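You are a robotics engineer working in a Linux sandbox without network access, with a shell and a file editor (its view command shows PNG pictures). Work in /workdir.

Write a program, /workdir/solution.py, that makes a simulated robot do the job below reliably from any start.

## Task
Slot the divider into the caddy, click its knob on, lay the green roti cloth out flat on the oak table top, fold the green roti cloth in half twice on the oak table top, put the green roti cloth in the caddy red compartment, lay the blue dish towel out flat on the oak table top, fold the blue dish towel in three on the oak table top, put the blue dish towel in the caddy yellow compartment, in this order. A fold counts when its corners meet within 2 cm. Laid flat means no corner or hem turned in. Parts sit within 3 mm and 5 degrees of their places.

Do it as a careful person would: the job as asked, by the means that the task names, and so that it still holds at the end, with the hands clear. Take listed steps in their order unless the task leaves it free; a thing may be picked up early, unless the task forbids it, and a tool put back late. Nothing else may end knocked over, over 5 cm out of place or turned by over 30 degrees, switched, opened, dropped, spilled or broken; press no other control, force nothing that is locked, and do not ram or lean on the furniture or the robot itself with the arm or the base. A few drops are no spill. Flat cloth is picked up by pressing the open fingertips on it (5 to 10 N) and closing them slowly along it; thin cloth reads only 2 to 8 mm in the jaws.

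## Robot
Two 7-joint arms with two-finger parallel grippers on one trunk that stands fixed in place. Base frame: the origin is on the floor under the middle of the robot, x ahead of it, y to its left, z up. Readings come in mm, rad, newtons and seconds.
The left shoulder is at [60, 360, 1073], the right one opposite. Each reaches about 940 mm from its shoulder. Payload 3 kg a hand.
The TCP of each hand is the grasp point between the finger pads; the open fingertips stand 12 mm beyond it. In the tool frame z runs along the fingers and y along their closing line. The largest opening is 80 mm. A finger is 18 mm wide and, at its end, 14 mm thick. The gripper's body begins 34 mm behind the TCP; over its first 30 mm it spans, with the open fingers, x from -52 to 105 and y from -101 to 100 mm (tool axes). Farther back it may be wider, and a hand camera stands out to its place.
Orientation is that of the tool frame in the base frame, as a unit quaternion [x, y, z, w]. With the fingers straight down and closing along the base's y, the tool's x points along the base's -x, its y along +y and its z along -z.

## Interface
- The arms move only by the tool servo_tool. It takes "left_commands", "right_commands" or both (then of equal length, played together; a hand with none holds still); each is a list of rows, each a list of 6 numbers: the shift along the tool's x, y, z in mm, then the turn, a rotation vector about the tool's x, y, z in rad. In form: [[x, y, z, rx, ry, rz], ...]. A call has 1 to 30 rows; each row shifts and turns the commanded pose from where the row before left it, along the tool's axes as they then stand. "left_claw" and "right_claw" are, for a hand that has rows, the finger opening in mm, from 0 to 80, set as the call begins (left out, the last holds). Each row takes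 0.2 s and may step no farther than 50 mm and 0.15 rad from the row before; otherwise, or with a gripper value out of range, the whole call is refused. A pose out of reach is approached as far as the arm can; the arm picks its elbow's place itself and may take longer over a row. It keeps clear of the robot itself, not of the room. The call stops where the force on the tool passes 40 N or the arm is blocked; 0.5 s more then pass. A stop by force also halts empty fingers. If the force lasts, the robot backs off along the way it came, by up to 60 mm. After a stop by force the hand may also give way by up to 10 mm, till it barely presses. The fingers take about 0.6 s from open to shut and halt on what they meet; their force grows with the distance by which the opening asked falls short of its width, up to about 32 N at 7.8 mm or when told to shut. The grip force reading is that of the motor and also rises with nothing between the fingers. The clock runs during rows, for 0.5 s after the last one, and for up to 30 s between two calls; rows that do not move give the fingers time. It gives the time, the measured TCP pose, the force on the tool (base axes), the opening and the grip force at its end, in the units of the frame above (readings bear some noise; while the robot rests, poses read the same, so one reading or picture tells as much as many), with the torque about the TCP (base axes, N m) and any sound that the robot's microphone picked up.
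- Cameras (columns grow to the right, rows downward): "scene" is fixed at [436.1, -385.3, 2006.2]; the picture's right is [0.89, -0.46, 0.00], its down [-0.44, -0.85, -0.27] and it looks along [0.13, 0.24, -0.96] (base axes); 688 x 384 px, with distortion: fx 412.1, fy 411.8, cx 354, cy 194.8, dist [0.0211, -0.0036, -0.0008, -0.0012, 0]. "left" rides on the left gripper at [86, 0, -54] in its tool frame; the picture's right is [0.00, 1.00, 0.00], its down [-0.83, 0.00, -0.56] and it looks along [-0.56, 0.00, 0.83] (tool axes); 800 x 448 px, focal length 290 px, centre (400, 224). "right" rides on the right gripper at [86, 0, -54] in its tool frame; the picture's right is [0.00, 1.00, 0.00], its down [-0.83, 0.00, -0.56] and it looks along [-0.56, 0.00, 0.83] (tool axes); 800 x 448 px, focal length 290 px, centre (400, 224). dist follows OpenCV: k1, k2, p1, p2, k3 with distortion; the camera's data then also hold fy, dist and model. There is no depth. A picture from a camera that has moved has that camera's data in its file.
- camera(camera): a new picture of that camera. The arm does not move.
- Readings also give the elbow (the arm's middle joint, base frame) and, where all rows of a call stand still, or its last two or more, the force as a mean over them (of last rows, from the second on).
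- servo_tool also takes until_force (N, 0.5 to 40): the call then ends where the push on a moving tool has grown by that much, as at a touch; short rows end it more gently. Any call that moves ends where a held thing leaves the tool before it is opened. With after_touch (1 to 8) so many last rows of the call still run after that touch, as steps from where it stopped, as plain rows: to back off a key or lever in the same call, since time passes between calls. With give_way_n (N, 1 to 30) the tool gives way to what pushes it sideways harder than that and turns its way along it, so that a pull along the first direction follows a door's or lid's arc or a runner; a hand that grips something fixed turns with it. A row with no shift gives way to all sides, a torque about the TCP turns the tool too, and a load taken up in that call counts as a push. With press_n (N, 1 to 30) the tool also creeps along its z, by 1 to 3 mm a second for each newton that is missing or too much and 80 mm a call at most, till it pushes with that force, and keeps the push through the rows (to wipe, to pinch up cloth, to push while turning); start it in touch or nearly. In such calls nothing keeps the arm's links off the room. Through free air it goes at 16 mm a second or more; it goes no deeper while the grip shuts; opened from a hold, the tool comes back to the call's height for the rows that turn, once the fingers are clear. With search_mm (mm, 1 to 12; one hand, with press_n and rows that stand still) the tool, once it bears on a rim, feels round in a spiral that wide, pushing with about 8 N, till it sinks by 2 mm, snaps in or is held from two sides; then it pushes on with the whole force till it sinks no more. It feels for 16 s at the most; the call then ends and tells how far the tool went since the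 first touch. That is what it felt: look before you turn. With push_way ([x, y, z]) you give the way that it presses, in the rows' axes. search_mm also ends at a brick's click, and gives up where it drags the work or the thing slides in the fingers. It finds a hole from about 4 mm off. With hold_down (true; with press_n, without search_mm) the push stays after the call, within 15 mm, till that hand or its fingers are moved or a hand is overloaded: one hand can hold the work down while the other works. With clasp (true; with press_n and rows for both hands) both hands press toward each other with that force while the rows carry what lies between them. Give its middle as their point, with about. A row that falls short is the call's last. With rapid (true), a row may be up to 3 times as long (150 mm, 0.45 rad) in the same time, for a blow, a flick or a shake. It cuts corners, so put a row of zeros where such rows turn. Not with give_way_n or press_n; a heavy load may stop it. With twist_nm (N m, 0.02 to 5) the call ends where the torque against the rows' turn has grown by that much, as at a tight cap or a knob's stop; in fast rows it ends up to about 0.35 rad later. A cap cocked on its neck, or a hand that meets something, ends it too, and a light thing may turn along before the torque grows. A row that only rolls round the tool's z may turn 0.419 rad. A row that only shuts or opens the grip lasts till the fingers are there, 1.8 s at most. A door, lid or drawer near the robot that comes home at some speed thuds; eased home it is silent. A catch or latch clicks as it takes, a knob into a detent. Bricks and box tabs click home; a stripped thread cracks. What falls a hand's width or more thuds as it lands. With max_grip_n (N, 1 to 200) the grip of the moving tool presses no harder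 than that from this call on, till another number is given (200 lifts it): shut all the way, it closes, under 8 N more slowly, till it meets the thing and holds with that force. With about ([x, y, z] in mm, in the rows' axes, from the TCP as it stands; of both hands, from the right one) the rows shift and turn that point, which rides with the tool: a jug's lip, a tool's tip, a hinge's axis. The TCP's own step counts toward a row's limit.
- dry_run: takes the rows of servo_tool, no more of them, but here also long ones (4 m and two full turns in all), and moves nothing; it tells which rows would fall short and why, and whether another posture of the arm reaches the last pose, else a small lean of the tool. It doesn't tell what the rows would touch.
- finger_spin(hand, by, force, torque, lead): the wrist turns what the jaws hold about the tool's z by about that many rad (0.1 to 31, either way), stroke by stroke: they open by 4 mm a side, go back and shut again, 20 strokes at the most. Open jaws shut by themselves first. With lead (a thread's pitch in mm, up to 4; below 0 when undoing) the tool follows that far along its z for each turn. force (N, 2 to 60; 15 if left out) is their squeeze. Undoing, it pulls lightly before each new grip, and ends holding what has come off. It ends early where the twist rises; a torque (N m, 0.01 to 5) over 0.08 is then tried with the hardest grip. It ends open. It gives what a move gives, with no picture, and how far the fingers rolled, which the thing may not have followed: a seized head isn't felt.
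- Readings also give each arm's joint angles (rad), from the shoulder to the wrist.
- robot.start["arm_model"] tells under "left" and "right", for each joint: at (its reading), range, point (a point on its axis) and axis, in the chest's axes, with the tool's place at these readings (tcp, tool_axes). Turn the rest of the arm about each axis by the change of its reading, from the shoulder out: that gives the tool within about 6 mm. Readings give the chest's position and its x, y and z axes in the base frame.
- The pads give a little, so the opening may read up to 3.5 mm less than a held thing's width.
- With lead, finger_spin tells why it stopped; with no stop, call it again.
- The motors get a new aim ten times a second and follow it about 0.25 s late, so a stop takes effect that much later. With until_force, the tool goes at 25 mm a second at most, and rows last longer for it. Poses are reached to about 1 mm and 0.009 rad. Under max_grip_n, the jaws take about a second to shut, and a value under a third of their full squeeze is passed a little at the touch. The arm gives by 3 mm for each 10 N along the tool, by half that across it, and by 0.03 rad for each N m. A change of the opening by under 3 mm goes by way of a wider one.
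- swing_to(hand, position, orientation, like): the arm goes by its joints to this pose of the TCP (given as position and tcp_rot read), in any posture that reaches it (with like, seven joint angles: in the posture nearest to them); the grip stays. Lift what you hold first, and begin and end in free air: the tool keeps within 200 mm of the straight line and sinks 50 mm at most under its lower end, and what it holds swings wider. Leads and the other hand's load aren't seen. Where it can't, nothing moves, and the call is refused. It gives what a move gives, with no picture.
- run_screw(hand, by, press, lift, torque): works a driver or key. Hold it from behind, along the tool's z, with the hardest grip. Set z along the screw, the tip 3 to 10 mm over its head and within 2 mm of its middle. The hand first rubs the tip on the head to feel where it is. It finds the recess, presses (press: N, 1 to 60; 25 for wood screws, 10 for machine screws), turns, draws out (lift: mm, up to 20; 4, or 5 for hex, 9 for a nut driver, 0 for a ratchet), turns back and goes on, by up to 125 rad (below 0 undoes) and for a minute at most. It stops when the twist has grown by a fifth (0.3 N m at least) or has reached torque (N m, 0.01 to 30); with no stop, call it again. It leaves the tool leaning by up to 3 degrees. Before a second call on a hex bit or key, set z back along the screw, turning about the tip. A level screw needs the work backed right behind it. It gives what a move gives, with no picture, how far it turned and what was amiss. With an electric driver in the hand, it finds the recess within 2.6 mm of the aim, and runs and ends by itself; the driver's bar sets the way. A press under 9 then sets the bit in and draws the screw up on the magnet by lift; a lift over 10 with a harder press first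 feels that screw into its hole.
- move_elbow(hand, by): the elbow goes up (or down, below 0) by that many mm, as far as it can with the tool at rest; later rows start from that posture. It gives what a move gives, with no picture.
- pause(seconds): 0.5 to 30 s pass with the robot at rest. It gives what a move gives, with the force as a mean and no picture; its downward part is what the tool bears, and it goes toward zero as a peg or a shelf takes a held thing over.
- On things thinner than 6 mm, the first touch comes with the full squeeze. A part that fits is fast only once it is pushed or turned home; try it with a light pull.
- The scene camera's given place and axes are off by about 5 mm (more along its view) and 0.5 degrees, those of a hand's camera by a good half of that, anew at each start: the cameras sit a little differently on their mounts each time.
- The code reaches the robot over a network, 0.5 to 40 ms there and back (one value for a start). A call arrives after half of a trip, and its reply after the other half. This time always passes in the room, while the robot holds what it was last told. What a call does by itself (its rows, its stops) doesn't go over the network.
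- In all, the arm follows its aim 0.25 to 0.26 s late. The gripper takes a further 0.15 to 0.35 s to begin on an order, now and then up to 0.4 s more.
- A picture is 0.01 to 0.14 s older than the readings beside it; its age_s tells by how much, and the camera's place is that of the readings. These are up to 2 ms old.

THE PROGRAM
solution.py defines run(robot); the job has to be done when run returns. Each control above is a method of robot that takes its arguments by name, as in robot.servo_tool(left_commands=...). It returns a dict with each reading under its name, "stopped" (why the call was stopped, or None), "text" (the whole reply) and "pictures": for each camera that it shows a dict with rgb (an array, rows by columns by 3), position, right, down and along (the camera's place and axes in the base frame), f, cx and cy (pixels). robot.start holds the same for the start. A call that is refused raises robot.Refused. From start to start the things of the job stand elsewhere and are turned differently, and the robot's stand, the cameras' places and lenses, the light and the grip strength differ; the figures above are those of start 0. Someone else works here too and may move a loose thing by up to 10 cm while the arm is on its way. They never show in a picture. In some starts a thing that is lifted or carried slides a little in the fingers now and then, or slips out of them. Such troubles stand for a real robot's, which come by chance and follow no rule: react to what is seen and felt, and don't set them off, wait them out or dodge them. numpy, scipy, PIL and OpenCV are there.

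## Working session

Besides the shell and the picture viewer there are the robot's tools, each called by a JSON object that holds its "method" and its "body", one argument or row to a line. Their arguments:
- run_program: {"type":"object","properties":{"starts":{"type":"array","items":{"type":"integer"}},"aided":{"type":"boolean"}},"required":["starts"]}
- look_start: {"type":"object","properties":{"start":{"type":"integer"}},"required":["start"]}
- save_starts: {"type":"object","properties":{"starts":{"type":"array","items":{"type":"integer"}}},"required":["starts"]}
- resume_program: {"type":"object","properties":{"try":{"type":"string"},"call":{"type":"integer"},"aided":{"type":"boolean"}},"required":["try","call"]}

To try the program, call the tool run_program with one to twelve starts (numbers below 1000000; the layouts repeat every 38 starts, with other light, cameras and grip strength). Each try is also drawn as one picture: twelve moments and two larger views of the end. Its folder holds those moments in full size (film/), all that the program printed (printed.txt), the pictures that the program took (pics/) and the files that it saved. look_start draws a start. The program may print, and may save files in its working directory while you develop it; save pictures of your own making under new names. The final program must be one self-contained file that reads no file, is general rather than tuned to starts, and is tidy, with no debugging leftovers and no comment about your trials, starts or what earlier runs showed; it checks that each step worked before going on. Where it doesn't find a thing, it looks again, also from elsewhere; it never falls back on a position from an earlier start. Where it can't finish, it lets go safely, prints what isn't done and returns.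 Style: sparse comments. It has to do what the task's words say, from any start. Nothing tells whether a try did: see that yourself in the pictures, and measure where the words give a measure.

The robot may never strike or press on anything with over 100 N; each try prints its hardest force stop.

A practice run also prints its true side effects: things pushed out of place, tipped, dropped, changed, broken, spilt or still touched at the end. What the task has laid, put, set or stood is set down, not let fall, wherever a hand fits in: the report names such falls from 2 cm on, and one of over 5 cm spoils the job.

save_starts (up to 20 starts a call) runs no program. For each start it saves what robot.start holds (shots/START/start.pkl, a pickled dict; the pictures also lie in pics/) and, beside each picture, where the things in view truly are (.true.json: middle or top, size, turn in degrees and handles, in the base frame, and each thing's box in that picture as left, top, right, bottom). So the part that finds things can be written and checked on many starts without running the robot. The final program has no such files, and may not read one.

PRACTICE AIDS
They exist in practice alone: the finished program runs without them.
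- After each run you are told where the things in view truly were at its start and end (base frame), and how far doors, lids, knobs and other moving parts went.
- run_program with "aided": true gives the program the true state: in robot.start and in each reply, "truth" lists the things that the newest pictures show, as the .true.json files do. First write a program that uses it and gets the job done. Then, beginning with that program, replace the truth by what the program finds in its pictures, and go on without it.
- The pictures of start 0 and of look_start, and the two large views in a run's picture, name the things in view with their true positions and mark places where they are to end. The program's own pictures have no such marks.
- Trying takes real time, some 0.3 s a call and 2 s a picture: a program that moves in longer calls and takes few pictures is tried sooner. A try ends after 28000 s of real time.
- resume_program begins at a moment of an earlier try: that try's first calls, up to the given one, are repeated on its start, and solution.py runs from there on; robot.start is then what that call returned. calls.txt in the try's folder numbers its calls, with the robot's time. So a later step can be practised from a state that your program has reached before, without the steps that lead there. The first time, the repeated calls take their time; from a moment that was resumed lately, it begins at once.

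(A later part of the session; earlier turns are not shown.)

```bash
cd /workdir; cat dev/x11.py; cat dev/x_dbg.py; cat dev/x_id.py; cat dev/build.sh
```

```text
def measure(L, colour, tag, height=330):
    s = L.survey(colour, height=height)
    q, dents = s.quad()
    sides = np.linalg.norm(q - np.roll(q, -1, 0), axis=1)
    print(tag, *np.int32(sides), 'd%d' % dents.max(), end=' ')
    draw(s, tag)
    return q, sides, dents.max()


def lay(end, ahead, angle, hang, tilt=0.0, low=12):
    start = end - ahead * (hang + 35)
    return [(start, angle, hang + 30, 0), (start, angle, hang + 8, 0), (start + ahead * hang, angle, low + 12, tilt / 2), (end, angle, low, tilt)]


TESTS = {'E1a': (1, 44, 12, 0), 'E1b': (1, 60, 20, 0), 'E3': (3, 50, 14, 0), 'E2': (0, 50, 14, 0), 'C': (0.5, 50, 24, 0), 'K': (2.5, 50, 24, 0), 'E1t': (1, 50, 14, 0.8), 'O': (1, 48, 73, 0), 'E3t': (3, 50, 14, 0.8)}


def solo(L, q, name):
    a = L.arms
    side, opening, inset, ctilt = TESTS[name]
    p = q[int(side + 0.5) % 4] if side % 1 else (q[side] + q[(side + 1) % 4]) / 2
    inward = unit(q.mean(0) - p)
    length = 2 * norm(q.mean(0) - p)
    g = p + inset * inward
    yaw = min((heading(perp(inward)), heading(-perp(inward))), key=lambda y: abs(a.roll('right', at(g, 0), tool(y))))
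    a.move(L.rise(), {'left': (vec(500, 520, 980), tool(-0.9))})
    if not any(L.pinch({'right': (g, tool(yaw))}, o, 3.0) for o in (opening, opening + 10)):
        return
    print(a.width('right'), end=' ')
    dump(a, 'right', name + 'pinch')
    pose = lambda xy, z, tilt=0.0: {'right': a.stretched('right', L.over(xy, z), tool(yaw, tilt, heading(-inward)))}
    by = np.clip(vec(570, L.border + 80) - q.mean(0), -50, 50)
    if name == 'O':
        a.move(pose(g, 110), pose(g + by, 110), step=22)
        dump(a, 'right', name + 'hang')
        a.move(pose(g + by, 10), step=16)
        a.hold(['right'], 4, press_n=4)
        a.hold(['right'], 5, press_n=4, claw=opening)
    else:
        hang = length - inset - opening / 2
        end = g + by + 10 * inward
        start = end + inward * (hang + 15)
        a.move(pose(g + inward * hang * 0.3, hang * 0.6, ctilt), pose(g + inward * hang * 0.6, hang + 70, ctilt), pose(start, hang + 70, ctilt), step=24)
        a.hold(['right'], 3)
        dump(a, 'right', name + 'hang')
        a.move(pose(start, hang + 8, ctilt), pose(end + 15 * inward, 34, min(ctilt, 0.4)), pose(end, 24, 0.4), step=20)
        dump(a, 'right', name + 'laid')
        a.hold(['right'], 3, claw=60)
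    L.last['green'] = q.mean(0) + by


def green_cycle(L, s, names):
    q = s.quad()[0]
    goal = vec(590, L.border + 50)
    if not L.drape(crease(q, 0, 0.5, 18), lambda c, ang: [(c, ang, 150, 0)] + lay(goal, vec(0, -1), 0.05, 120), 50, 0.6):
        return
    L.last['green'] = goal + vec(0, 50)
    q, sides, dent = measure(L, 'green', 'half', 370)
    ahead = unit(q[1] + q[2] - q[0] - q[3])
    if not L.drape(crease(q, 0, 0.5, 17), lambda c, ang: [(c, ang, 147, 0)] + lay(c + 45 * ahead, ahead, ang, 117), 56, 2.9):
        return
    L.last['green'] = q.mean(0)
    q, sides, dent = measure(L, 'green', 'quarter', 280)
    for name in names:
        if dent > 16 or sides.max() > 175 or sides.min() < 125:
            break
        solo(L, q, name)
        q, sides, dent = measure(L, 'green', name, 280)


def blue_cycle(L, s, modes):
    a = L.arms
    q = s.quad()[0]
    side = 0 if norm(q[1] - q[0]) > norm(q[2] - q[1]) else 1
    hem = (q[side] + q[side - 1]) / 2
    def arc(c, ang):
        ahead, r = unit(hem - c), norm(hem - c) / 2 - 12.5
        return [(c + ahead * r * (1 - math.cos(t)), ang, (r + 6) * math.sin(t) ** 0.9 + 14 * t / math.pi, 0) for t in np.linspace(0, math.pi, 11)[1:-1]] + [(hem - 50 * ahead, ang, 14, 0)]
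    def arc(c, ang):
        ahead, r = unit(hem - c), norm(hem - c) / 2 - 25
        return [(c + ahead * r * (1 - math.cos(t)), ang, (r + 12) * math.sin(t) ** 0.9, 0) for t in np.linspace(0, math.pi, 11)[1:-1]] + [(c + ahead * 2 * r, ang, 14, 0)]
    if not L.drape(crease(q, side, 2 / 3, 18), arc, 50, 0.6):
        return
    body = unit(q.mean(0) - hem)
    L.last['blue'] = hem + 85 * body
    q, sides, dent = measure(L, 'blue', 'thirds', 360)
    for opening, inset, tilt, edge in modes:
        if dent > 25:
            break
        i = 0 if sides[0] < sides[1] else 1
        out = body * edge
        w = (sides[i] + sides[i + 2]) / 2
        share = 1 - inset / w if (q[i + 1] - q[i]) @ out > 0 else inset / w
        by = np.clip(vec(590, L.border + 110) - q.mean(0), -90, 90)
        hang = w - inset - opening / 2
        sign = lambda ang: -1 if perp(way(ang)) @ out < 0 else 1
        if L.drape(crease(q, i, share, 20), lambda c, ang: [(c - out * 30, ang, 55, 0), (c - out * 50, ang, hang + 70, 0), (c + by - out * (hang + 35), ang, hang + 70, 0)] + lay(c + by, out, ang, hang, tilt * sign(ang), 24), opening, 2.9):
            L.last['blue'] = q.mean(0) + by
        q, sides, dent = measure(L, 'blue', 'move%d_%d_%d' % (opening, tilt * 10, edge), 360)


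def run(robot):
    t0 = time.time()
    a = Arms(robot)
    T = {t['name']: t for t in robot.start['truth']}
    tc = np.array(T['oak table top']['top'][:2])
    L = Linen(a, tc, 730.0)
    L.last = {'green': tc + vec(-190, 370), 'blue': tc + vec(80, 280)}
    sid = start_id(robot)
    colour = 'blue' if sid in (15, 20, 22, 36) else 'green'
    try:
        if colour == 'green':
            L.trawl_across(L.survey('green'))
            L.trawl(L.survey('blue'), vec(430, tc[1] + 460), vec(830, tc[1] + 460))
        else:
            s = L.survey('green')
            L.pinch({'left': (s.middle, tool(0))}, 70)
            a.move(a.shifted(['left'], UP * 250), {'left': (vec(800, tc[1] + 490, 1000), tool(0))}, {'left': (vec(830, tc[1] + 500, 800), tool(0))})
            a.hold(['left'], 2, claw=80)
    except Trouble as e:
        print('TROUBLE', e)
        L.recover()
    greens = {0: ('E1a E3 O', 'K E1b E2'), 2: ('E1b E1t C', 'E3t O E1a'), 3: ('E3 E1a K', 'E1t E2 C'), 4: ('E1t O E2', 'C E3 E1b'), 5: ('O E1b E3t', 'E1a C K'), 8: ('E2 E3t E1a', 'E1b K O'), 30: ('C E2 E1t', 'O E1t E3'), 6: ('K C E1b', 'E3 E1a E3t')}
    blues = {15: ((50, 14, 0.4, 1), (50, 14, 0, 1), (50, 14, 0.4, -1)), 20: ((60, 20, 0.4, 1), (50, 14, 0.4, -1), (60, 20, 0, 1)), 22: ((50, 14, 0, 1), (60, 20, 0.4, -1), (44, 12, 0.4, 1)), 36: ((44, 12, 0.4, 1), (60, 20, 0.4, 1), (50, 14, 0, -1))}
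    for cycle in range(2):
        if a.read['clock'] > 330:
            break
        s = L.flatten(colour, 7, colour == 'blue' and cycle == 0)
        print()
        if s.area > 0.9 * np.prod(SIZE[colour]):
            try:
                green_cycle(L, s, greens[sid][cycle].split()) if colour == 'green' else blue_cycle(L, s, blues[sid][::1 - 2 * cycle])
            except Trouble as e:
                print('TROUBLE', e)
                L.recover()
        print()
    print('real', round(time.time() - t0))


import time, pickle  #dbg
LOG = open('log.txt', 'w')  #dbg
COUNT = [0]  #dbg
def log(*a):  #dbg
    print(*[np.round(x, 1).tolist() if isinstance(x, (np.ndarray, float)) else x for x in a], file=LOG, flush=True)  #dbg
def say(arms, tag):  #dbg
    r = arms.read  #dbg
    log(tag, 't', r['clock'], [l for l in r['text'].split('\n') if not l.startswith(('left_', 'right_', 'chest', 'clock')) and 'joints allow' not in l], *[(h[0], r[h + '_position'], r[h + '_ft_force'], r[h + '_width']) for h in HANDS])  #dbg
def snap(arms, h, tag):  #dbg
    COUNT[0] += 1  #dbg
    cv2.imwrite('c%03d_%s.png' % (COUNT[0], tag), arms.robot.camera(camera=h)['pictures'][h]['rgb'][:, :, ::-1])  #dbg
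def draw(s, tag, marks=(), view=None):  #dbg
    COUNT[0] += 1  #dbg
    im = np.ascontiguousarray(np.clip(s.img[:, :, ::-1] * (190.0 / np.percentile(s.img[s.img[..., 0] > 0][:, 0], 70)), 0, 255).astype(np.uint8))  #dbg
    pt = lambda p: tuple(int(round(v)) for v in p[:2] - s.lo)  #dbg
    for k0, m in s.hems:  #dbg
        cv2.polylines(im, [np.int32((s.rim - s.lo - 3 * s.inward)[(k0 + np.arange(m)) % len(s.rim)])], False, (0, 255, 255), 1)  #dbg
    for c in s.corners:  #dbg
        cv2.circle(im, pt(c.point), int(2 + 8 * c.square), (0, 0, 255), 1)  #dbg
    for p in marks:  #dbg
        cv2.circle(im, pt(p), 4, (255, 0, 255), -1)  #dbg
    cv2.imwrite('s%03d_%s.png' % (COUNT[0], tag), np.ascontiguousarray(im.transpose(1, 0, 2)[::-1, ::-1]))  #dbg
    if getattr(s, 'dump', None):  #dbg
        pickle.dump(s.dump, open('v%03d.pkl' % COUNT[0], 'wb'))  #dbg
def dump(a, h, tag):  #dbg
    COUNT[0] += 1  #dbg
    v = a.look(h)  #dbg
    cv2.imwrite('c%03d_%s.png' % (COUNT[0], tag), v.rgb[:, :, ::-1])  #dbg
    pickle.dump({k: x for k, x in v.__dict__.items() if k != 'rgb'}, open('c%03d_%s.pkl' % (COUNT[0], tag), 'wb'))  #dbg

_L = [[632, 234, 447, -739], [479, 260, 546, -227], [661, 210, 606, -345], [568, 182, 643, -244], [474, 237, 655, -244], [602, 311, 600, -262], [525, 254, 522, -256], [501, 351, 641, -168], [526, 280, 485, -203], [524, 336, 526, -116], [592, 278, 389, -621], [502, 198, 339, -674], [580, 278, 387, -623], [502, 211, 474, -262], [539, 314, 388, -622], [440, 282, 668, -172], [570, 238, 594, -223], [622, 308, 649, -188], [483, 367, 566, -134], [617, 233, 614, -296], [502, 232, 366, -647], [559, 191, 610, -287], [648, 251, 575, -196], [653, 241, 504, -180], [502, 311, 577, -207], [479, 344, 584, -160], [606, 243, 512, -191], [489, 232, 515, -252], [592, 238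, 340, -672], [599, 322, 571, -213], [628, 247, 477, -218], [479, 275, 628, -260], [598, 202, 341, -672], [520, 392, 606, -133], [507, 355, 405, -599], [525, 289, 541, -158], [533, 218, 364, -650], [472, 211, 636, -270]]


def start_id(robot):
    s = robot.start
    return int(np.argmin(np.abs(np.array(_L) - (s["left_position"][:2] + s["right_position"][:2])).sum(1)))

#!/bin/bash
# usage: [FINAL=1] build.sh part...
cd /workdir/dev
if [ -n "$FINAL" ]; then cat "$@" | grep -v '#dbg$' > ../solution.py; else cat "$@" > ../solution.py; fi
python -m py_compile ../solution.py && wc -l ../solution.py
```

```bash
cd /workdir; ls runs | head -100 | tr '\n' ' '; echo; ls runs/004_start*/ | head -60; ls runs/004_start0/pics | head -50; cat dev/x3.py; cat dev/mos.py; cat dev/mock.py
```

```text
002_start1 004_start0 005_start0 006_start0 006_start1 006_start10 006_start6 007_start0 007_start2 007_start21 007_start3 007_start30 007_start4 007_start5 007_start8 008_start0 008_start15 008_start2 008_start20 008_start21 008_start22 008_start3 008_start30 008_start36 008_start4 008_start5 008_start8 009_start36 010_start0 010_start15 010_start2 010_start20 010_start21 010_start22 010_start3 010_start30 010_start36 010_start4 010_start5 010_start8 011_start0 011_start15 011_start2 011_start20 011_start21 011_start22 011_start3 011_start30 011_start36 011_start4 011_start5 011_start8 012_start0 012_start15 012_start2 012_start20 012_start21 012_start22 012_start3 012_start30 012_start36 012_start4 012_start5 012_start8 013_start0 013_start1 013_start2 013_start3 013_start4 013_start5 014_start0 014_start15 014_start2 014_start20 014_start22 014_start3 014_start30 014_start36 014_start4 014_start5 014_start6 014_start8 
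calls.txt
film
film.png
pics
printed.txt
solution.py
000_left.json
000_left.png
000_right.json
000_right.png
000_scene.json
000_scene.png
002_right.json
002_right.png
007_right.json
007_right.png
011_right.json
011_right.png
016_right.json
016_right.png
021_right.json
021_right.png
025_right.json
025_right.png

def show(b, r, tag, h='right'):
    extra = [l for l in r['text'].split('\n') if not l.startswith(('left', 'right', 'chest', 'clock'))]
    print(tag, extra, 't', r['clock'], 'p', r[h + '_position'], r[h + '_tcp_rot'], 'F', r[h + '_ft_force'], 'M', r[h + '_moment'], 'w', r[h + '_width'], 'real %.0f' % (time.time() - T0))


def tr(robot, cam, *names):
    rep = robot.camera(camera=cam)
    for t in rep['truth']:
        if t['name'] in names:
            print('   ', t)
    return {t['name']: t for t in rep['truth']}


def run(robot):
    global T0
    T0 = time.time()
    print('wall', T0)
    b = Bot(robot)
    h = 'right'
    b.go(h, [520, -250, 1050], tool(0))
    T = tr(robot, h)
    d = T['caddy divider']
    c = np.array(T['caddy yellow compartment']['top']) + vec(0, -89.5, 0)
    p = np.array(d['centre'])
    yaw = math.radians(d['yaw'] + 90)
    b.go(h, [p[0], p[1], 850], tool(yaw), claw=40)
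    T = tr(robot, h, 'caddy divider', 'divider holder')
    p = np.array(T['caddy divider']['centre'])
    b.go(h, [p[0], p[1], 850], tool(yaw))
    r = b.go(h, [p[0], p[1], 776], step=30)
    show(b, r, 'at')
    r = b.go(h, [p[0], p[1], 776], claw=0)
    show(b, r, 'shut')
    tr(robot, h, 'caddy divider', 'divider holder')
    r = b.go(h, [p[0], p[1], 850], step=20)
    show(b, r, 'lift')
    tr(robot, h, 'caddy divider', 'divider holder')
    r = b.go(h, [c[0], c[1], 850], tool(0))
    r = b.go(h, [c[0], c[1], 826], tool(0), step=10)
    show(b, r, 'over')
    tr(robot, h, 'caddy divider', 'linen caddy')
    r = b.go(h, [c[0], c[1], 770], until_force=8, step=10)
    show(b, r, 'down')
    tr(robot, h, 'caddy divider', 'linen caddy')
    r = b.go(h, b.cmd[h][0], claw=40)
    b.go(h, [c[0], c[1], 880])
    T = tr(robot, h, 'caddy divider', 'divider knob')
    peg = np.array(T['caddy divider']['centre'])
    k = np.array(d['centre'])
    b.go(h, [600, -150, 950])
    T = tr(robot, h, 'divider knob')
    k = np.array(T['divider knob']['centre'])
    b.go(h, [k[0], k[1], 850], claw=45)
    b.go(h, [k[0], k[1], 752], step=25)
    r = b.go(h, [k[0], k[1], 752], claw=0)
    show(b, r, 'knob')
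    b.go(h, [k[0], k[1], 860])
    tr(robot, h, 'divider knob')
    b.go(h, [peg[0], peg[1], 860])
    r = b.go(h, [peg[0], peg[1], 828], step=10)
    show(b, r, 'over peg')
    tr(robot, h, 'divider knob', 'caddy divider')
    for f in (4, 10, 15):
        r = b.go(h, [peg[0], peg[1], 800], until_force=f, step=4)
        show(b, r, 'push %d' % f)
        tr(robot, h, 'divider knob')
    r = b.go(h, b.cmd[h][0], claw=50)
    b.go(h, [peg[0], peg[1], 880])
    tr(robot, h, 'divider knob', 'caddy divider')
import sys, cv2, numpy as np
# usage: mos.py out cols scale files...
out, cols, sc = sys.argv[1], int(sys.argv[2]), float(sys.argv[3])
ims=[]
for f in sys.argv[4:]:
    crop=None
    if '@' in f: f,c=f.split('@'); crop=list(map(int,c.split(',')))
    import glob; f=sorted(glob.glob(f))[0]
    im=cv2.imread(f)
    if crop: im=im[crop[1]:crop[3],crop[0]:crop[2]]
    im=cv2.resize(im,None,fx=sc,fy=sc,interpolation=cv2.INTER_AREA if sc<1 else cv2.INTER_CUBIC)
    cv2.putText(im,f.split('/')[-1][:-4],(3,12),0,0.4,(0,255,255),1)
    ims.append(im)
H=max(i.shape[0] for i in ims);W=max(i.shape[1] for i in ims)
ims=[cv2.copyMakeBorder(i,0,H-i.shape[0],0,W-i.shape[1],0) for i in ims]
while len(ims)%cols: ims.append(ims[0]*0)
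cv2.imwrite(out,np.vstack([np.hstack(ims[k:k+cols]) for k in range(0,len(ims),cols)]))
import sys, os, pickle, json, glob, numpy as np, importlib.util
from scipy.spatial.transform import Rotation as Rot
class Refused(Exception): pass
class Mock:
    Refused = Refused
    def __init__(s, sid, views):
        s.start = pickle.load(open(f'/workdir/shots/{sid}/start.pkl','rb'))
        T={}
        for c in ['scene','left','right']:
            for t in json.load(open(f'/workdir/shots/{sid}/pics/000_{c}.true.json'))['things']: T.setdefault(t['name'],t)
        s.start['truth']=list(T.values())
        s.r={k:v for k,v in s.start.items() if k not in('pictures','truth')}
        s.r['stopped']=None; s.r['text']=''
        s.views=views; s.k=0
    def servo_tool(s, **kw):
        n=0
        for h in('left','right'):
            rows=kw.get(h+'_commands')
            if not rows: continue
            assert 1<=len(rows)<=30 and n in (0,len(rows)); n=len(rows)
            p=np.array(s.r[h+'_position']); R=Rot.from_quat(s.r[h+'_tcp_rot'])
            k=3 if kw.get('rapid') else 1
            for r in rows:
                assert np.linalg.norm(r[:3])<=50*k and np.linalg.norm(r[3:])<=0.15*k, r
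                p=p+R.apply(r[:3]); R=R*Rot.from_rotvec(r[3:])
            s.r[h+'_position']=p.tolist(); s.r[h+'_tcp_rot']=R.as_quat().tolist()
            if h+'_claw' in kw: s.r[h+'_width']=max(3.3,kw[h+'_claw'])
        s.r['clock']+=0.2*n+0.5
        return dict(s.r)
    def dry_run(s, **kw):
        assert all(len(v)<=30 for v in kw.values())
        return {'text':''}
    def swing_to(s, hand, position, orientation, like):
        s.r[hand+'_position']=position; s.r[hand+'_tcp_rot']=orientation
        return dict(s.r)
    def camera(s, camera):
        import inspect
        names=[f.function for f in inspect.stack()[:4]]
        if 'survey' in names: s.k+=1
        d=pickle.load(open(s.views[(s.k-1)%len(s.views)],'rb'))[0]
        p,A=d['told']
        return {'pictures':{camera:dict(rgb=d['rgb'],position=p,right=A[:,0],down=A[:,1],along=A[:,2],f=d['f'],cx=400,cy=224)}}
if __name__=='__main__':
    os.makedirs('/tmp/mock',exist_ok=True); os.chdir('/tmp/mock')
    spec=importlib.util.spec_from_file_location('sol','/workdir/solution.py'); m=importlib.util.module_from_spec(spec); spec.loader.exec_module(m)
    for a in sys.argv[1:]:
        sid=int(a.split('start')[1])
        r=Mock(sid,sorted(glob.glob(f'/workdir/runs/{a}/v*.pkl')))
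        print('==',a); m.run(r); print('clock',r.r['clock'])
```

View /workdir/start0/pics/000_scene.png

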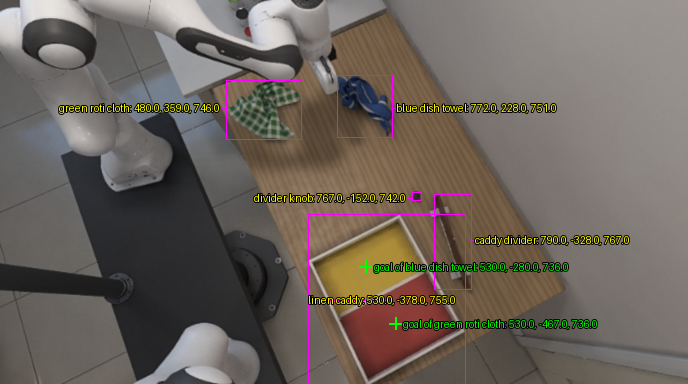

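```bash
cd /workdir; python dev/mos.py view/a.png 2 1 runs/004_start0/pics/0{02,07,11,16,21,25}_right.png; ls runs/006_start0/pics runs/006_start1/pics; cat runs/004_start0/pics/002_right.json; cat runs/006_start0/printed.txt | cut -c1-260
```

```text
runs/006_start0/pics:
000_left.json
000_left.png
000_right.json
000_right.png
000_scene.json
000_scene.png
002_right.json
002_right.png
005_right.json
005_right.png
009_right.json
009_right.png
011_right.json
011_right.png
015_right.json
015_right.png
017_right.json
017_right.png
021_right.json
021_right.png
023_right.json
023_right.png
029_right.json
029_right.png
033_right.json
033_right.png
035_right.json
035_right.png
037_right.json
037_right.png
040_right.json
040_right.png
043_right.json
043_right.png

runs/006_start1/pics:
000_left.json
000_left.png
000_right.json
000_right.png
000_scene.json
000_scene.png
002_right.json
002_right.png
004_right.json
004_right.png
009_right.json
009_right.png
011_right.json
011_right.png
015_right.json
015_right.png
017_right.json
017_right.png
021_right.json
021_right.png
023_right.json
023_right.png
029_right.json
029_right.png
033_right.json
033_right.png
035_right.json
035_right.png
037_right.json
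037_right.png
039_right.json
039_right.png
043_right.json
043_right.png
{"position": [412.1, -399.4, 1002.8], "right": [0.0013, 1.0, -0.0019], "down": [0.8273, 0.0001, 0.5618], "along": [0.5618, -0.0023, -0.8273], "f": 290.2, "cx": 400.0, "cy": 224.0, "age_s": 0.122}wall 1797870020.5243318
    {'name': 'caddy divider', 'centre': [790.0, -328.0, 767.0], 'size': [8.0, 292.0, 62.0], 'yaw': -12.0, 'tilt': 0, 'foot_top_z': [736.0, 798.0]}
    {'name': 'divider holder', 'centre': [790.0, -328.0, 741.0], 'size': [220.0, 60.0, 22.0], 'yaw': -102.0, 'tilt': 0, 'foot_top_z': [730.0, 752.0]}
at [] t 7.6 p [788.9, -327.8, 775.2] [-0.629, 0.778, -0.002, -0.001] F [-0.1, 0.4, -0.2] M [-0.02, -0.01, -0.02] w 40.0 real 17
shut [] t 8.8 p [788.8, -327.8, 775.3] [-0.629, 0.778, -0.002, -0.001] F [0.0, 1.5, 0.6] M [-0.01, -0.03, 0.02] w 7.6 real 20
    {'name': 'caddy divider', 'centre': [789.0, -328.0, 767.0], 'size': [8.0, 292.0, 62.0], 'yaw': -12.0, 'tilt': 0, 'foot_top_z': [736.0, 798.0]}
    {'name': 'divider holder', 'centre': [789.0, -328.0, 741.0], 'size': [220.0, 60.0, 22.0], 'yaw': -102.0, 'tilt': 0, 'foot_top_z': [730.0, 752.0]}
lift [] t 10.3 p [789.1, -328.9, 850.6] [-0.628, 0.778, -0.002, -0.001] F [-0.5, 1.0, -0.5] M [-0.02, -0.01, 0.01] w 7.6 real 26
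    {'name': 'caddy divider', 'centre': [789.0, -329.0, 842.0], 'size': [8.0, 292.0, 62.0], 'yaw': -12.0, 'tilt': 0, 'foot_top_z': [811.0, 873.0]}
    {'name': 'divider holder', 'centre': [789.0, -328.0, 741.0], 'size': [220.0, 60.0, 22.0], 'yaw': -102.0, 'tilt': 0, 'foot_top_z': [730.0, 752.0]}
over [] t 14.0 p [528.9, -369.3, 825.8] [-0.001, 1.0, 0.0, -0.001] F [0.9, -0.5, 0.0] M [-0.02, -0.03, -0.02] w 7.6 real 38
    {'name': 'caddy divider', 'centre': [529.0, -369.0, 817.0], 'size': [8.0, 292.0, 62.0], 'yaw': -90.0, 'tilt': 0, 'foot_top_z': [786.0, 849.0]}
    {'name': 'linen caddy', 'centre': [530.0, -378.0, 755.0], 'size': [380.0, 310.0, 50.0], 'yaw': -90.0, 'tilt': 0, 'foot_top_z': [730.0, 780.0]}
down ["stopped in row 6 (right hand): the force on the tool changed by as much as was asked; the commanded pose now lies on the row's line, as far along as the tool got"] t 16.9 p [529.7, -370.2, 775.4] [-0.001, 1.0, 0.001, 0.0] F [-0.1, -1.4, 0.4] M [-0.01, 0
    {'name': 'caddy divider', 'centre': [530.0, -370.0, 767.0], 'size': [8.0, 292.0, 62.0], 'yaw': -90.0, 'tilt': 0, 'foot_top_z': [736.0, 798.0]}
    {'name': 'linen caddy', 'centre': [530.0, -378.0, 755.0], 'size': [380.0, 310.0, 50.0], 'yaw': -90.0, 'tilt': 0, 'foot_top_z': [730.0, 780.0]}
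    {'name': 'caddy divider', 'centre': [529.0, -370.0, 767.0], 'size': [8.0, 292.0, 62.0], 'yaw': -90.0, 'tilt': 0, 'foot_top_z': [736.0, 798.0]}
    {'name': 'divider knob', 'centre': [767.0, -152.0, 742.0], 'size': [26.0, 26.0, 25.0], 'yaw': -93.0, 'tilt': 0, 'foot_top_z': [730.0, 755.0]}
    {'name': 'divider knob', 'centre': [767.0, -152.0, 742.0], 'size': [26.0, 26.0, 25.0], 'yaw': -93.0, 'tilt': 0, 'foot_top_z': [730.0, 755.0]}
knob [] t 25.6 p [766.4, -151.5, 753.3] [-0.001, 1.0, -0.001, 0.0] F [-0.2, -0.2, 0.1] M [0.01, 0.03, -0.01] w 24.3 real 68
    {'name': 'divider knob', 'centre': [765.0, -154.0, 850.0], 'size': [26.0, 26.0, 25.0], 'yaw': -93.0, 'tilt': 0, 'foot_top_z': [838.0, 863.0]}
over peg [] t 30.4 p [528.5, -369.2, 828.7] [-0.001, 1.0, -0.001, 0.0] F [-0.1, -0.6, -0.1] M [-0.02, -0.02, 0.0] w 24.3 real 82
    {'name': 'caddy divider', 'centre': [529.0, -370.0, 767.0], 'size': [8.0, 292.0, 62.0], 'yaw': -90.0, 'tilt': 0, 'foot_top_z': [736.0, 798.0]}
    {'name': 'divider knob', 'centre': [528.0, -369.0, 818.0], 'size': [26.0, 26.0, 25.0], 'yaw': -93.0, 'tilt': 0, 'foot_top_z': [805.0, 830.0]}
push 4 ['heard: snap', "stopped in row 7 (right hand): the force on the tool changed by as much as was asked; the commanded pose now lies on the row's line, as far along as the tool got"] t 32.3 p [529.4, -369.6, 809.6] [-0.001, 1.0, -0.001, 0.001] F [2.4, -1.
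    {'name': 'divider knob', 'centre': [529.0, -369.0, 799.0], 'size': [26.0, 26.0, 25.0], 'yaw': -93.0, 'tilt': 0, 'foot_top_z': [786.0, 811.0]}
push 10 ["stopped in row 3 (right hand): the force on the tool changed by as much as was asked; the commanded pose now lies on the row's line, as far along as the tool got"] t 33.5 p [529.4, -369.7, 809.6] [-0.001, 1.0, -0.001, 0.0] F [0.3, 0.5, 0.4] M [-0.01,
    {'name': 'divider knob', 'centre': [529.0, -369.0, 799.0], 'size': [26.0, 26.0, 25.0], 'yaw': -93.0, 'tilt': 0, 'foot_top_z': [786.0, 811.0]}
push 15 ["stopped in row 3 (right hand): the force on the tool changed by as much as was asked; the commanded pose now lies on the row's line, as far along as the tool got"] t 34.7 p [529.5, -369.7, 809.2] [-0.001, 1.0, -0.002, 0.0] F [-0.2, 0.0, 0.1] M [-0.08
    {'name': 'divider knob', 'centre': [529.0, -369.0, 799.0], 'size': [26.0, 26.0, 25.0], 'yaw': -93.0, 'tilt': 0, 'foot_top_z': [786.0, 811.0]}
    {'name': 'caddy divider', 'centre': [529.0, -369.0, 767.0], 'size': [8.0, 292.0, 62.0], 'yaw': -90.0, 'tilt': 0, 'foot_top_z': [736.0, 798.0]}
    {'name': 'divider knob', 'centre': [529.0, -369.0, 799.0], 'size': [26.0, 26.0, 25.0], 'yaw': -93.0, 'tilt': 0, 'foot_top_z': [786.0, 811.0]}
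```

View /workdir/view/a.png

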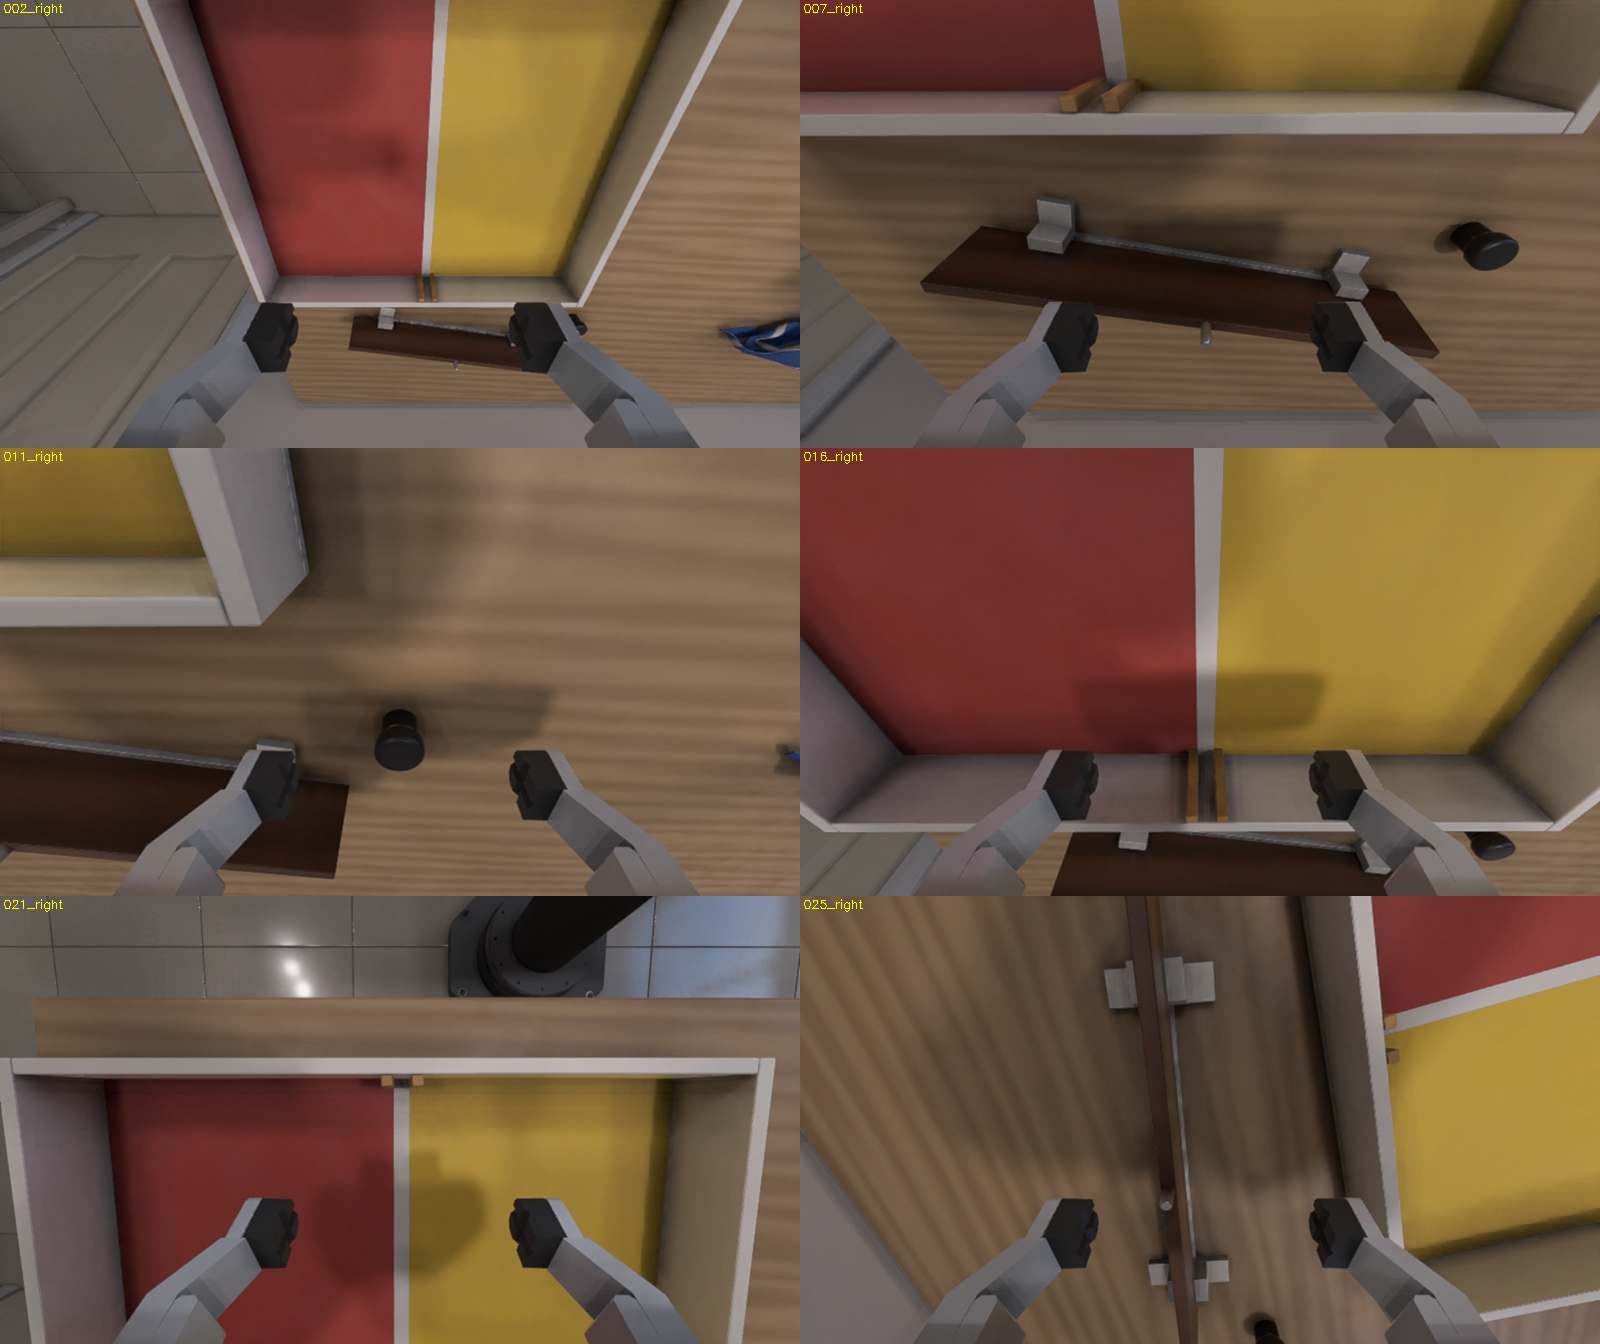

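```bash
cd /workdir; for s in 1 6 10; do echo == $s; cat runs/006_start$s/printed.txt | cut -c1-230 | sed 's/stopped in row/ST/; s/the force on the tool changed by as much as was asked; the commanded pose now lies on the row.s line, as far along as the tool got//' | grep -v "linen caddy" | head -24 ; done
```

```text
== 1
wall 1797870011.1447685
    {'name': 'caddy divider', 'centre': [833.0, -292.0, 767.0], 'size': [8.0, 292.0, 62.0], 'yaw': -5.0, 'tilt': 0, 'foot_top_z': [736.0, 798.0]}
    {'name': 'divider holder', 'centre': [833.0, -292.0, 741.0], 'size': [220.0, 60.0, 22.0], 'yaw': -95.0, 'tilt': 0, 'foot_top_z': [730.0, 752.0]}
at [] t 5.5 p [833.5, -292.9, 777.2] [-0.675, 0.738, 0.0, -0.001] F [-0.6, -0.1, 0.4] M [0.0, -0.01, -0.03] w 39.9 real 9
shut [] t 6.8 p [833.5, -292.9, 777.3] [-0.676, 0.737, 0.0, -0.001] F [-0.5, 0.1, -0.3] M [-0.05, 0.01, 0.04] w 7.8 real 11
    {'name': 'caddy divider', 'centre': [834.0, -292.0, 767.0], 'size': [8.0, 292.0, 62.0], 'yaw': -5.0, 'tilt': 0, 'foot_top_z': [736.0, 798.0]}
    {'name': 'divider holder', 'centre': [833.0, -292.0, 741.0], 'size': [220.0, 60.0, 22.0], 'yaw': -95.0, 'tilt': 0, 'foot_top_z': [730.0, 752.0]}
lift [] t 8.2 p [832.3, -291.6, 848.8] [-0.675, 0.738, 0.001, -0.002] F [-0.2, 0.4, -1.6] M [0.05, -0.01, 0.0] w 7.8 real 15
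    {'name': 'caddy divider', 'centre': [832.0, -290.0, 839.0], 'size': [8.0, 292.0, 62.0], 'yaw': -5.0, 'tilt': 0, 'foot_top_z': [808.0, 870.0]}
    {'name': 'divider holder', 'centre': [833.0, -291.0, 741.0], 'size': [220.0, 60.0, 22.0], 'yaw': -95.0, 'tilt': 0, 'foot_top_z': [730.0, 752.0]}
over [] t 12.2 p [530.0, -370.5, 827.9] [-0.001, 1.0, 0.002, -0.002] F [-0.8, -0.5, -0.8] M [0.01, 0.03, -0.07] w 7.8 real 25
    {'name': 'caddy divider', 'centre': [531.0, -370.0, 818.0], 'size': [8.0, 292.0, 62.0], 'yaw': -90.0, 'tilt': 0, 'foot_top_z': [786.0, 849.0]}
down ["ST 4 (right hand): "] t 14.2 p [529.5, -369.3, 799.3] [-0.001, 1.0, 0.002, 0.004]
    {'name': 'caddy divider', 'centre': [532.0, -369.0, 790.0], 'size': [8.0, 292.0, 62.0], 'yaw': -90.0, 'tilt': 9, 'foot_top_z': [737.0, 843.0]}
    {'name': 'caddy divider', 'centre': [533.0, -369.0, 789.0], 'size': [8.0, 292.0, 62.0], 'yaw': -90.0, 'tilt': 9, 'foot_top_z': [736.0, 842.0]}
    {'name': 'divider knob', 'centre': [762.0, 2.0, 742.0], 'size': [26.0, 26.0, 25.0], 'yaw': 131.0, 'tilt': 0, 'foot_top_z': [730.0, 755.0]}
    {'name': 'divider knob', 'centre': [762.0, 2.0, 742.0], 'size': [26.0, 26.0, 25.0], 'yaw': 131.0, 'tilt': 0, 'foot_top_z': [730.0, 755.0]}
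knob [] t 22.8 p [761.9, 2.3, 752.6] [-0.001, 1.0, -0.001, -0.001] F [0.6, 0.3, 1.2] M [0.0, 0.01, -0.01] w 24.0 real 44
    {'name': 'divider knob', 'centre': [761.0, 2.0, 850.0], 'size': [26.0, 26.0, 25.0], 'yaw': 132.0, 'tilt': 0, 'foot_top_z': [837.0, 862.0]}
over peg [] t 27.9 p [535.0, -370.6, 839.4] [-0.001, 1.0, 0.0, 0.003] F [-1.1, -0.3, 24.1] M [0.05, 0.14, -0.02] w 24.1 real 53
    {'name': 'caddy divider', 'centre': [533.0, -369.0, 789.0], 'size': [8.0, 292.0, 62.0], 'yaw': -90.0, 'tilt': 9, 'foot_top_z': [736.0, 842.0]}
    {'name': 'divider knob', 'centre': [535.0, -371.0, 830.0], 'size': [26.0, 26.0, 25.0], 'yaw': 131.0, 'tilt': 10, 'foot_top_z': [815.0, 846.0]}
push 4 ["ST 2 (right hand): "] t 28.9 p [536.5, -370.9, 838.0] [-0.001, 1.0, 0.0, 0.004]
    {'name': 'divider knob', 'centre': [535.0, -371.0, 830.0], 'size': [26.0, 26.0, 25.0], 'yaw': 130.0, 'tilt': 21, 'foot_top_z': [811.0, 848.0]}
== 6
wall 1797870020.1578574
    {'name': 'caddy divider', 'centre': [795.0, -190.0, 767.0], 'size': [8.0, 292.0, 62.0], 'yaw': 19.0, 'tilt': 0, 'foot_top_z': [736.0, 798.0]}
    {'name': 'divider holder', 'centre': [795.0, -190.0, 741.0], 'size': [220.0, 60.0, 22.0], 'yaw': -71.0, 'tilt': 0, 'foot_top_z': [730.0, 752.0]}
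at [] t 6.8 p [796.2, -191.1, 776.1] [0.814, -0.581, 0.002, -0.001] F [-1.0, -1.5, -0.2] M [0.01, -0.02, -0.01] w 40.0 real 17
shut [] t 8.1 p [796.2, -191.2, 776.1] [0.814, -0.581, 0.002, -0.001] F [0.3, -0.1, -0.4] M [-0.04, -0.03, 0.04] w 7.9 real 20
    {'name': 'caddy divider', 'centre': [796.0, -190.0, 767.0], 'size': [8.0, 292.0, 62.0], 'yaw': 19.0, 'tilt': 0, 'foot_top_z': [736.0, 798.0]}
    {'name': 'divider holder', 'centre': [795.0, -190.0, 741.0], 'size': [220.0, 60.0, 22.0], 'yaw': -71.0, 'tilt': 0, 'foot_top_z': [730.0, 752.0]}
lift [] t 9.4 p [793.3, -190.9, 849.7] [0.814, -0.581, 0.002, -0.001] F [0.4, 0.1, -0.6] M [0.03, 0.01, -0.06] w 7.9 real 25
    {'name': 'caddy divider', 'centre': [793.0, -190.0, 841.0], 'size': [8.0, 292.0, 62.0], 'yaw': 19.0, 'tilt': 0, 'foot_top_z': [810.0, 872.0]}
    {'name': 'divider holder', 'centre': [795.0, -190.0, 741.0], 'size': [220.0, 60.0, 22.0], 'yaw': -71.0, 'tilt': 0, 'foot_top_z': [730.0, 752.0]}
over [] t 13.9 p [529.8, -369.8, 823.9] [0.0, 1.0, 0.002, 0.0] F [0.5, 0.6, 0.2] M [-0.03, 0.02, -0.04] w 7.9 real 39
    {'name': 'caddy divider', 'centre': [531.0, -370.0, 815.0], 'size': [8.0, 292.0, 62.0], 'yaw': -90.0, 'tilt': 0, 'foot_top_z': [784.0, 846.0]}
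down ["ST 4 (right hand): "] t 15.8 p [529.3, -368.9, 800.6] [0.0, 1.0, 0.002, 0.003] F 
    {'name': 'caddy divider', 'centre': [532.0, -369.0, 792.0], 'size': [8.0, 292.0, 62.0], 'yaw': -90.0, 'tilt': 7, 'foot_top_z': [742.0, 842.0]}
    {'name': 'caddy divider', 'centre': [533.0, -369.0, 789.0], 'size': [8.0, 292.0, 62.0], 'yaw': -90.0, 'tilt': 9, 'foot_top_z': [736.0, 842.0]}
    {'name': 'divider knob', 'centre': [576.0, -91.0, 742.0], 'size': [26.0, 26.0, 25.0], 'yaw': 66.0, 'tilt': 0, 'foot_top_z': [730.0, 755.0]}
    {'name': 'divider knob', 'centre': [576.0, -91.0, 742.0], 'size': [26.0, 26.0, 25.0], 'yaw': 66.0, 'tilt': 0, 'foot_top_z': [730.0, 755.0]}
knob [] t 23.1 p [576.5, -91.9, 750.4] [0.001, 1.0, 0.0, 0.001] F [-0.5, 0.3, -0.1] M [0.0, -0.03, -0.02] w 24.3 real 65
    {'name': 'divider knob', 'centre': [576.0, -91.0, 852.0], 'size': [26.0, 26.0, 25.0], 'yaw': 66.0, 'tilt': 1, 'foot_top_z': [840.0, 865.0]}
over peg [] t 27.5 p [537.1, -369.6, 837.2] [0.001, 1.0, 0.001, 0.006] F [3.8, 0.8, 16.7] M [0.07, 0.07, -0.01] w 24.4 real 78
    {'name': 'caddy divider', 'centre': [533.0, -369.0, 789.0], 'size': [8.0, 292.0, 62.0], 'yaw': -90.0, 'tilt': 9, 'foot_top_z': [736.0, 842.0]}
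    {'name': 'divider knob', 'centre': [535.0, -370.0, 830.0], 'size': [26.0, 26.0, 25.0], 'yaw': 66.0, 'tilt': 15, 'foot_top_z': [814.0, 846.0]}
push 4 ["ST 2 (right hand): "] t 28.5 p [537.3, -369.8, 834.4] [0.001, 1.0, 0.0, 0.006] 
    {'name': 'divider knob', 'centre': [534.0, -370.0, 829.0], 'size': [26.0, 26.0, 25.0], 'yaw': 69.0, 'tilt': 32, 'foot_top_z': [809.0, 848.0]}
== 10
wall 1797870021.45264
    {'name': 'caddy divider', 'centre': [765.0, -244.0, 767.0], 'size': [8.0, 292.0, 62.0], 'yaw': 21.0, 'tilt': 0, 'foot_top_z': [736.0, 798.0]}
    {'name': 'divider holder', 'centre': [765.0, -244.0, 741.0], 'size': [220.0, 60.0, 22.0], 'yaw': -69.0, 'tilt': 0, 'foot_top_z': [730.0, 752.0]}
at [] t 7.9 p [764.6, -244.0, 776.6] [0.825, -0.566, -0.001, 0.0] F [0.8, -0.1, 0.5] M [-0.03, -0.03, 0.01] w 40.1 real 18
shut [] t 9.2 p [764.1, -244.2, 776.0] [0.825, -0.566, -0.001, 0.0] F [0.9, -0.7, -0.1] M [0.01, -0.02, -0.01] w 7.7 real 21
    {'name': 'caddy divider', 'centre': [764.0, -244.0, 767.0], 'size': [8.0, 292.0, 62.0], 'yaw': 21.0, 'tilt': 0, 'foot_top_z': [736.0, 798.0]}
    {'name': 'divider holder', 'centre': [764.0, -244.0, 741.0], 'size': [220.0, 60.0, 22.0], 'yaw': -69.0, 'tilt': 0, 'foot_top_z': [730.0, 752.0]}
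lift [] t 10.6 p [764.1, -244.5, 849.7] [0.825, -0.566, -0.001, -0.001] F [-0.2, -0.8, 0.0] M [0.01, 0.03, -0.04] w 0.0 real 26
    {'name': 'caddy divider', 'centre': [764.0, -243.0, 767.0], 'size': [8.0, 292.0, 62.0], 'yaw': 21.0, 'tilt': 0, 'foot_top_z': [736.0, 798.0]}
    {'name': 'divider holder', 'centre': [764.0, -244.0, 741.0], 'size': [220.0, 60.0, 22.0], 'yaw': -69.0, 'tilt': 0, 'foot_top_z': [730.0, 752.0]}
over [] t 17.8 p [480.7, -320.4, 826.0] [0.001, 1.0, 0.002, 0.002] F [1.3, -0.1, -0.2] M [0.02, 0.04, 0.02] w 0.0 real 41
    {'name': 'caddy divider', 'centre': [764.0, -243.0, 767.0], 'size': [8.0, 292.0, 62.0], 'yaw': 21.0, 'tilt': 0, 'foot_top_z': [736.0, 798.0]}
down [] t 20.6 p [480.1, -320.2, 770.2] [0.0, 1.0, 0.002, 0.0] F [0.1, 0.7, 0.4] M [-0.02, 0.01, 0.06] w 0.0 real 47
    {'name': 'caddy divider', 'centre': [764.0, -243.0, 767.0], 'size': [8.0, 292.0, 62.0], 'yaw': 21.0, 'tilt': 0, 'foot_top_z': [736.0, 798.0]}
    {'name': 'caddy divider', 'centre': [764.0, -243.0, 767.0], 'size': [8.0, 292.0, 62.0], 'yaw': 21.0, 'tilt': 0, 'foot_top_z': [736.0, 798.0]}
    {'name': 'divider knob', 'centre': [738.0, 24.0, 742.0], 'size': [26.0, 26.0, 25.0], 'yaw': 7.0, 'tilt': 0, 'foot_top_z': [730.0, 755.0]}
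    {'name': 'divider knob', 'centre': [738.0, 24.0, 742.0], 'size': [26.0, 26.0, 25.0], 'yaw': 7.0, 'tilt': 0, 'foot_top_z': [730.0, 755.0]}
knob [] t 31.5 p [738.3, 24.3, 752.4] [0.0, 1.0, 0.002, 0.0] F [-0.4, 0.2, 0.6] M [-0.01, 0.01, -0.01] w 24.3 real 73
    {'name': 'divider knob', 'centre': [738.0, 24.0, 848.0], 'size': [26.0, 26.0, 25.0], 'yaw': 7.0, 'tilt': 0, 'foot_top_z': [836.0, 861.0]}
over peg [] t 35.9 p [764.3, -242.7, 828.5] [0.0, 1.0, 0.002, 0.0] F [0.4, -0.7, -0.4] M [-0.02, -0.02, -0.01] w 24.3 real 84
    {'name': 'caddy divider', 'centre': [764.0, -243.0, 767.0], 'size': [8.0, 292.0, 62.0], 'yaw': 21.0, 'tilt': 0, 'foot_top_z': [736.0, 798.0]}
    {'name': 'divider knob', 'centre': [764.0, -243.0, 819.0], 'size': [26.0, 26.0, 25.0], 'yaw': 7.0, 'tilt': 0, 'foot_top_z': [806.0, 831.0]}
push 4 ['heard: snap', "ST 7 (right hand): "] t 37.9 p [764.0, -242.0, 808.4] [-0.001, 1
    {'name': 'divider knob', 'centre': [764.0, -242.0, 799.0], 'size': [26.0, 26.0, 25.0], 'yaw': 7.0, 'tilt': 0, 'foot_top_z': [786.0, 811.0]}
```

```bash
cd /workdir; python dev/mos.py view/a.png 2 1 runs/006_start0/pics/0{09,11,15,17,33,35}_right.png
```

```text
(no output)
```

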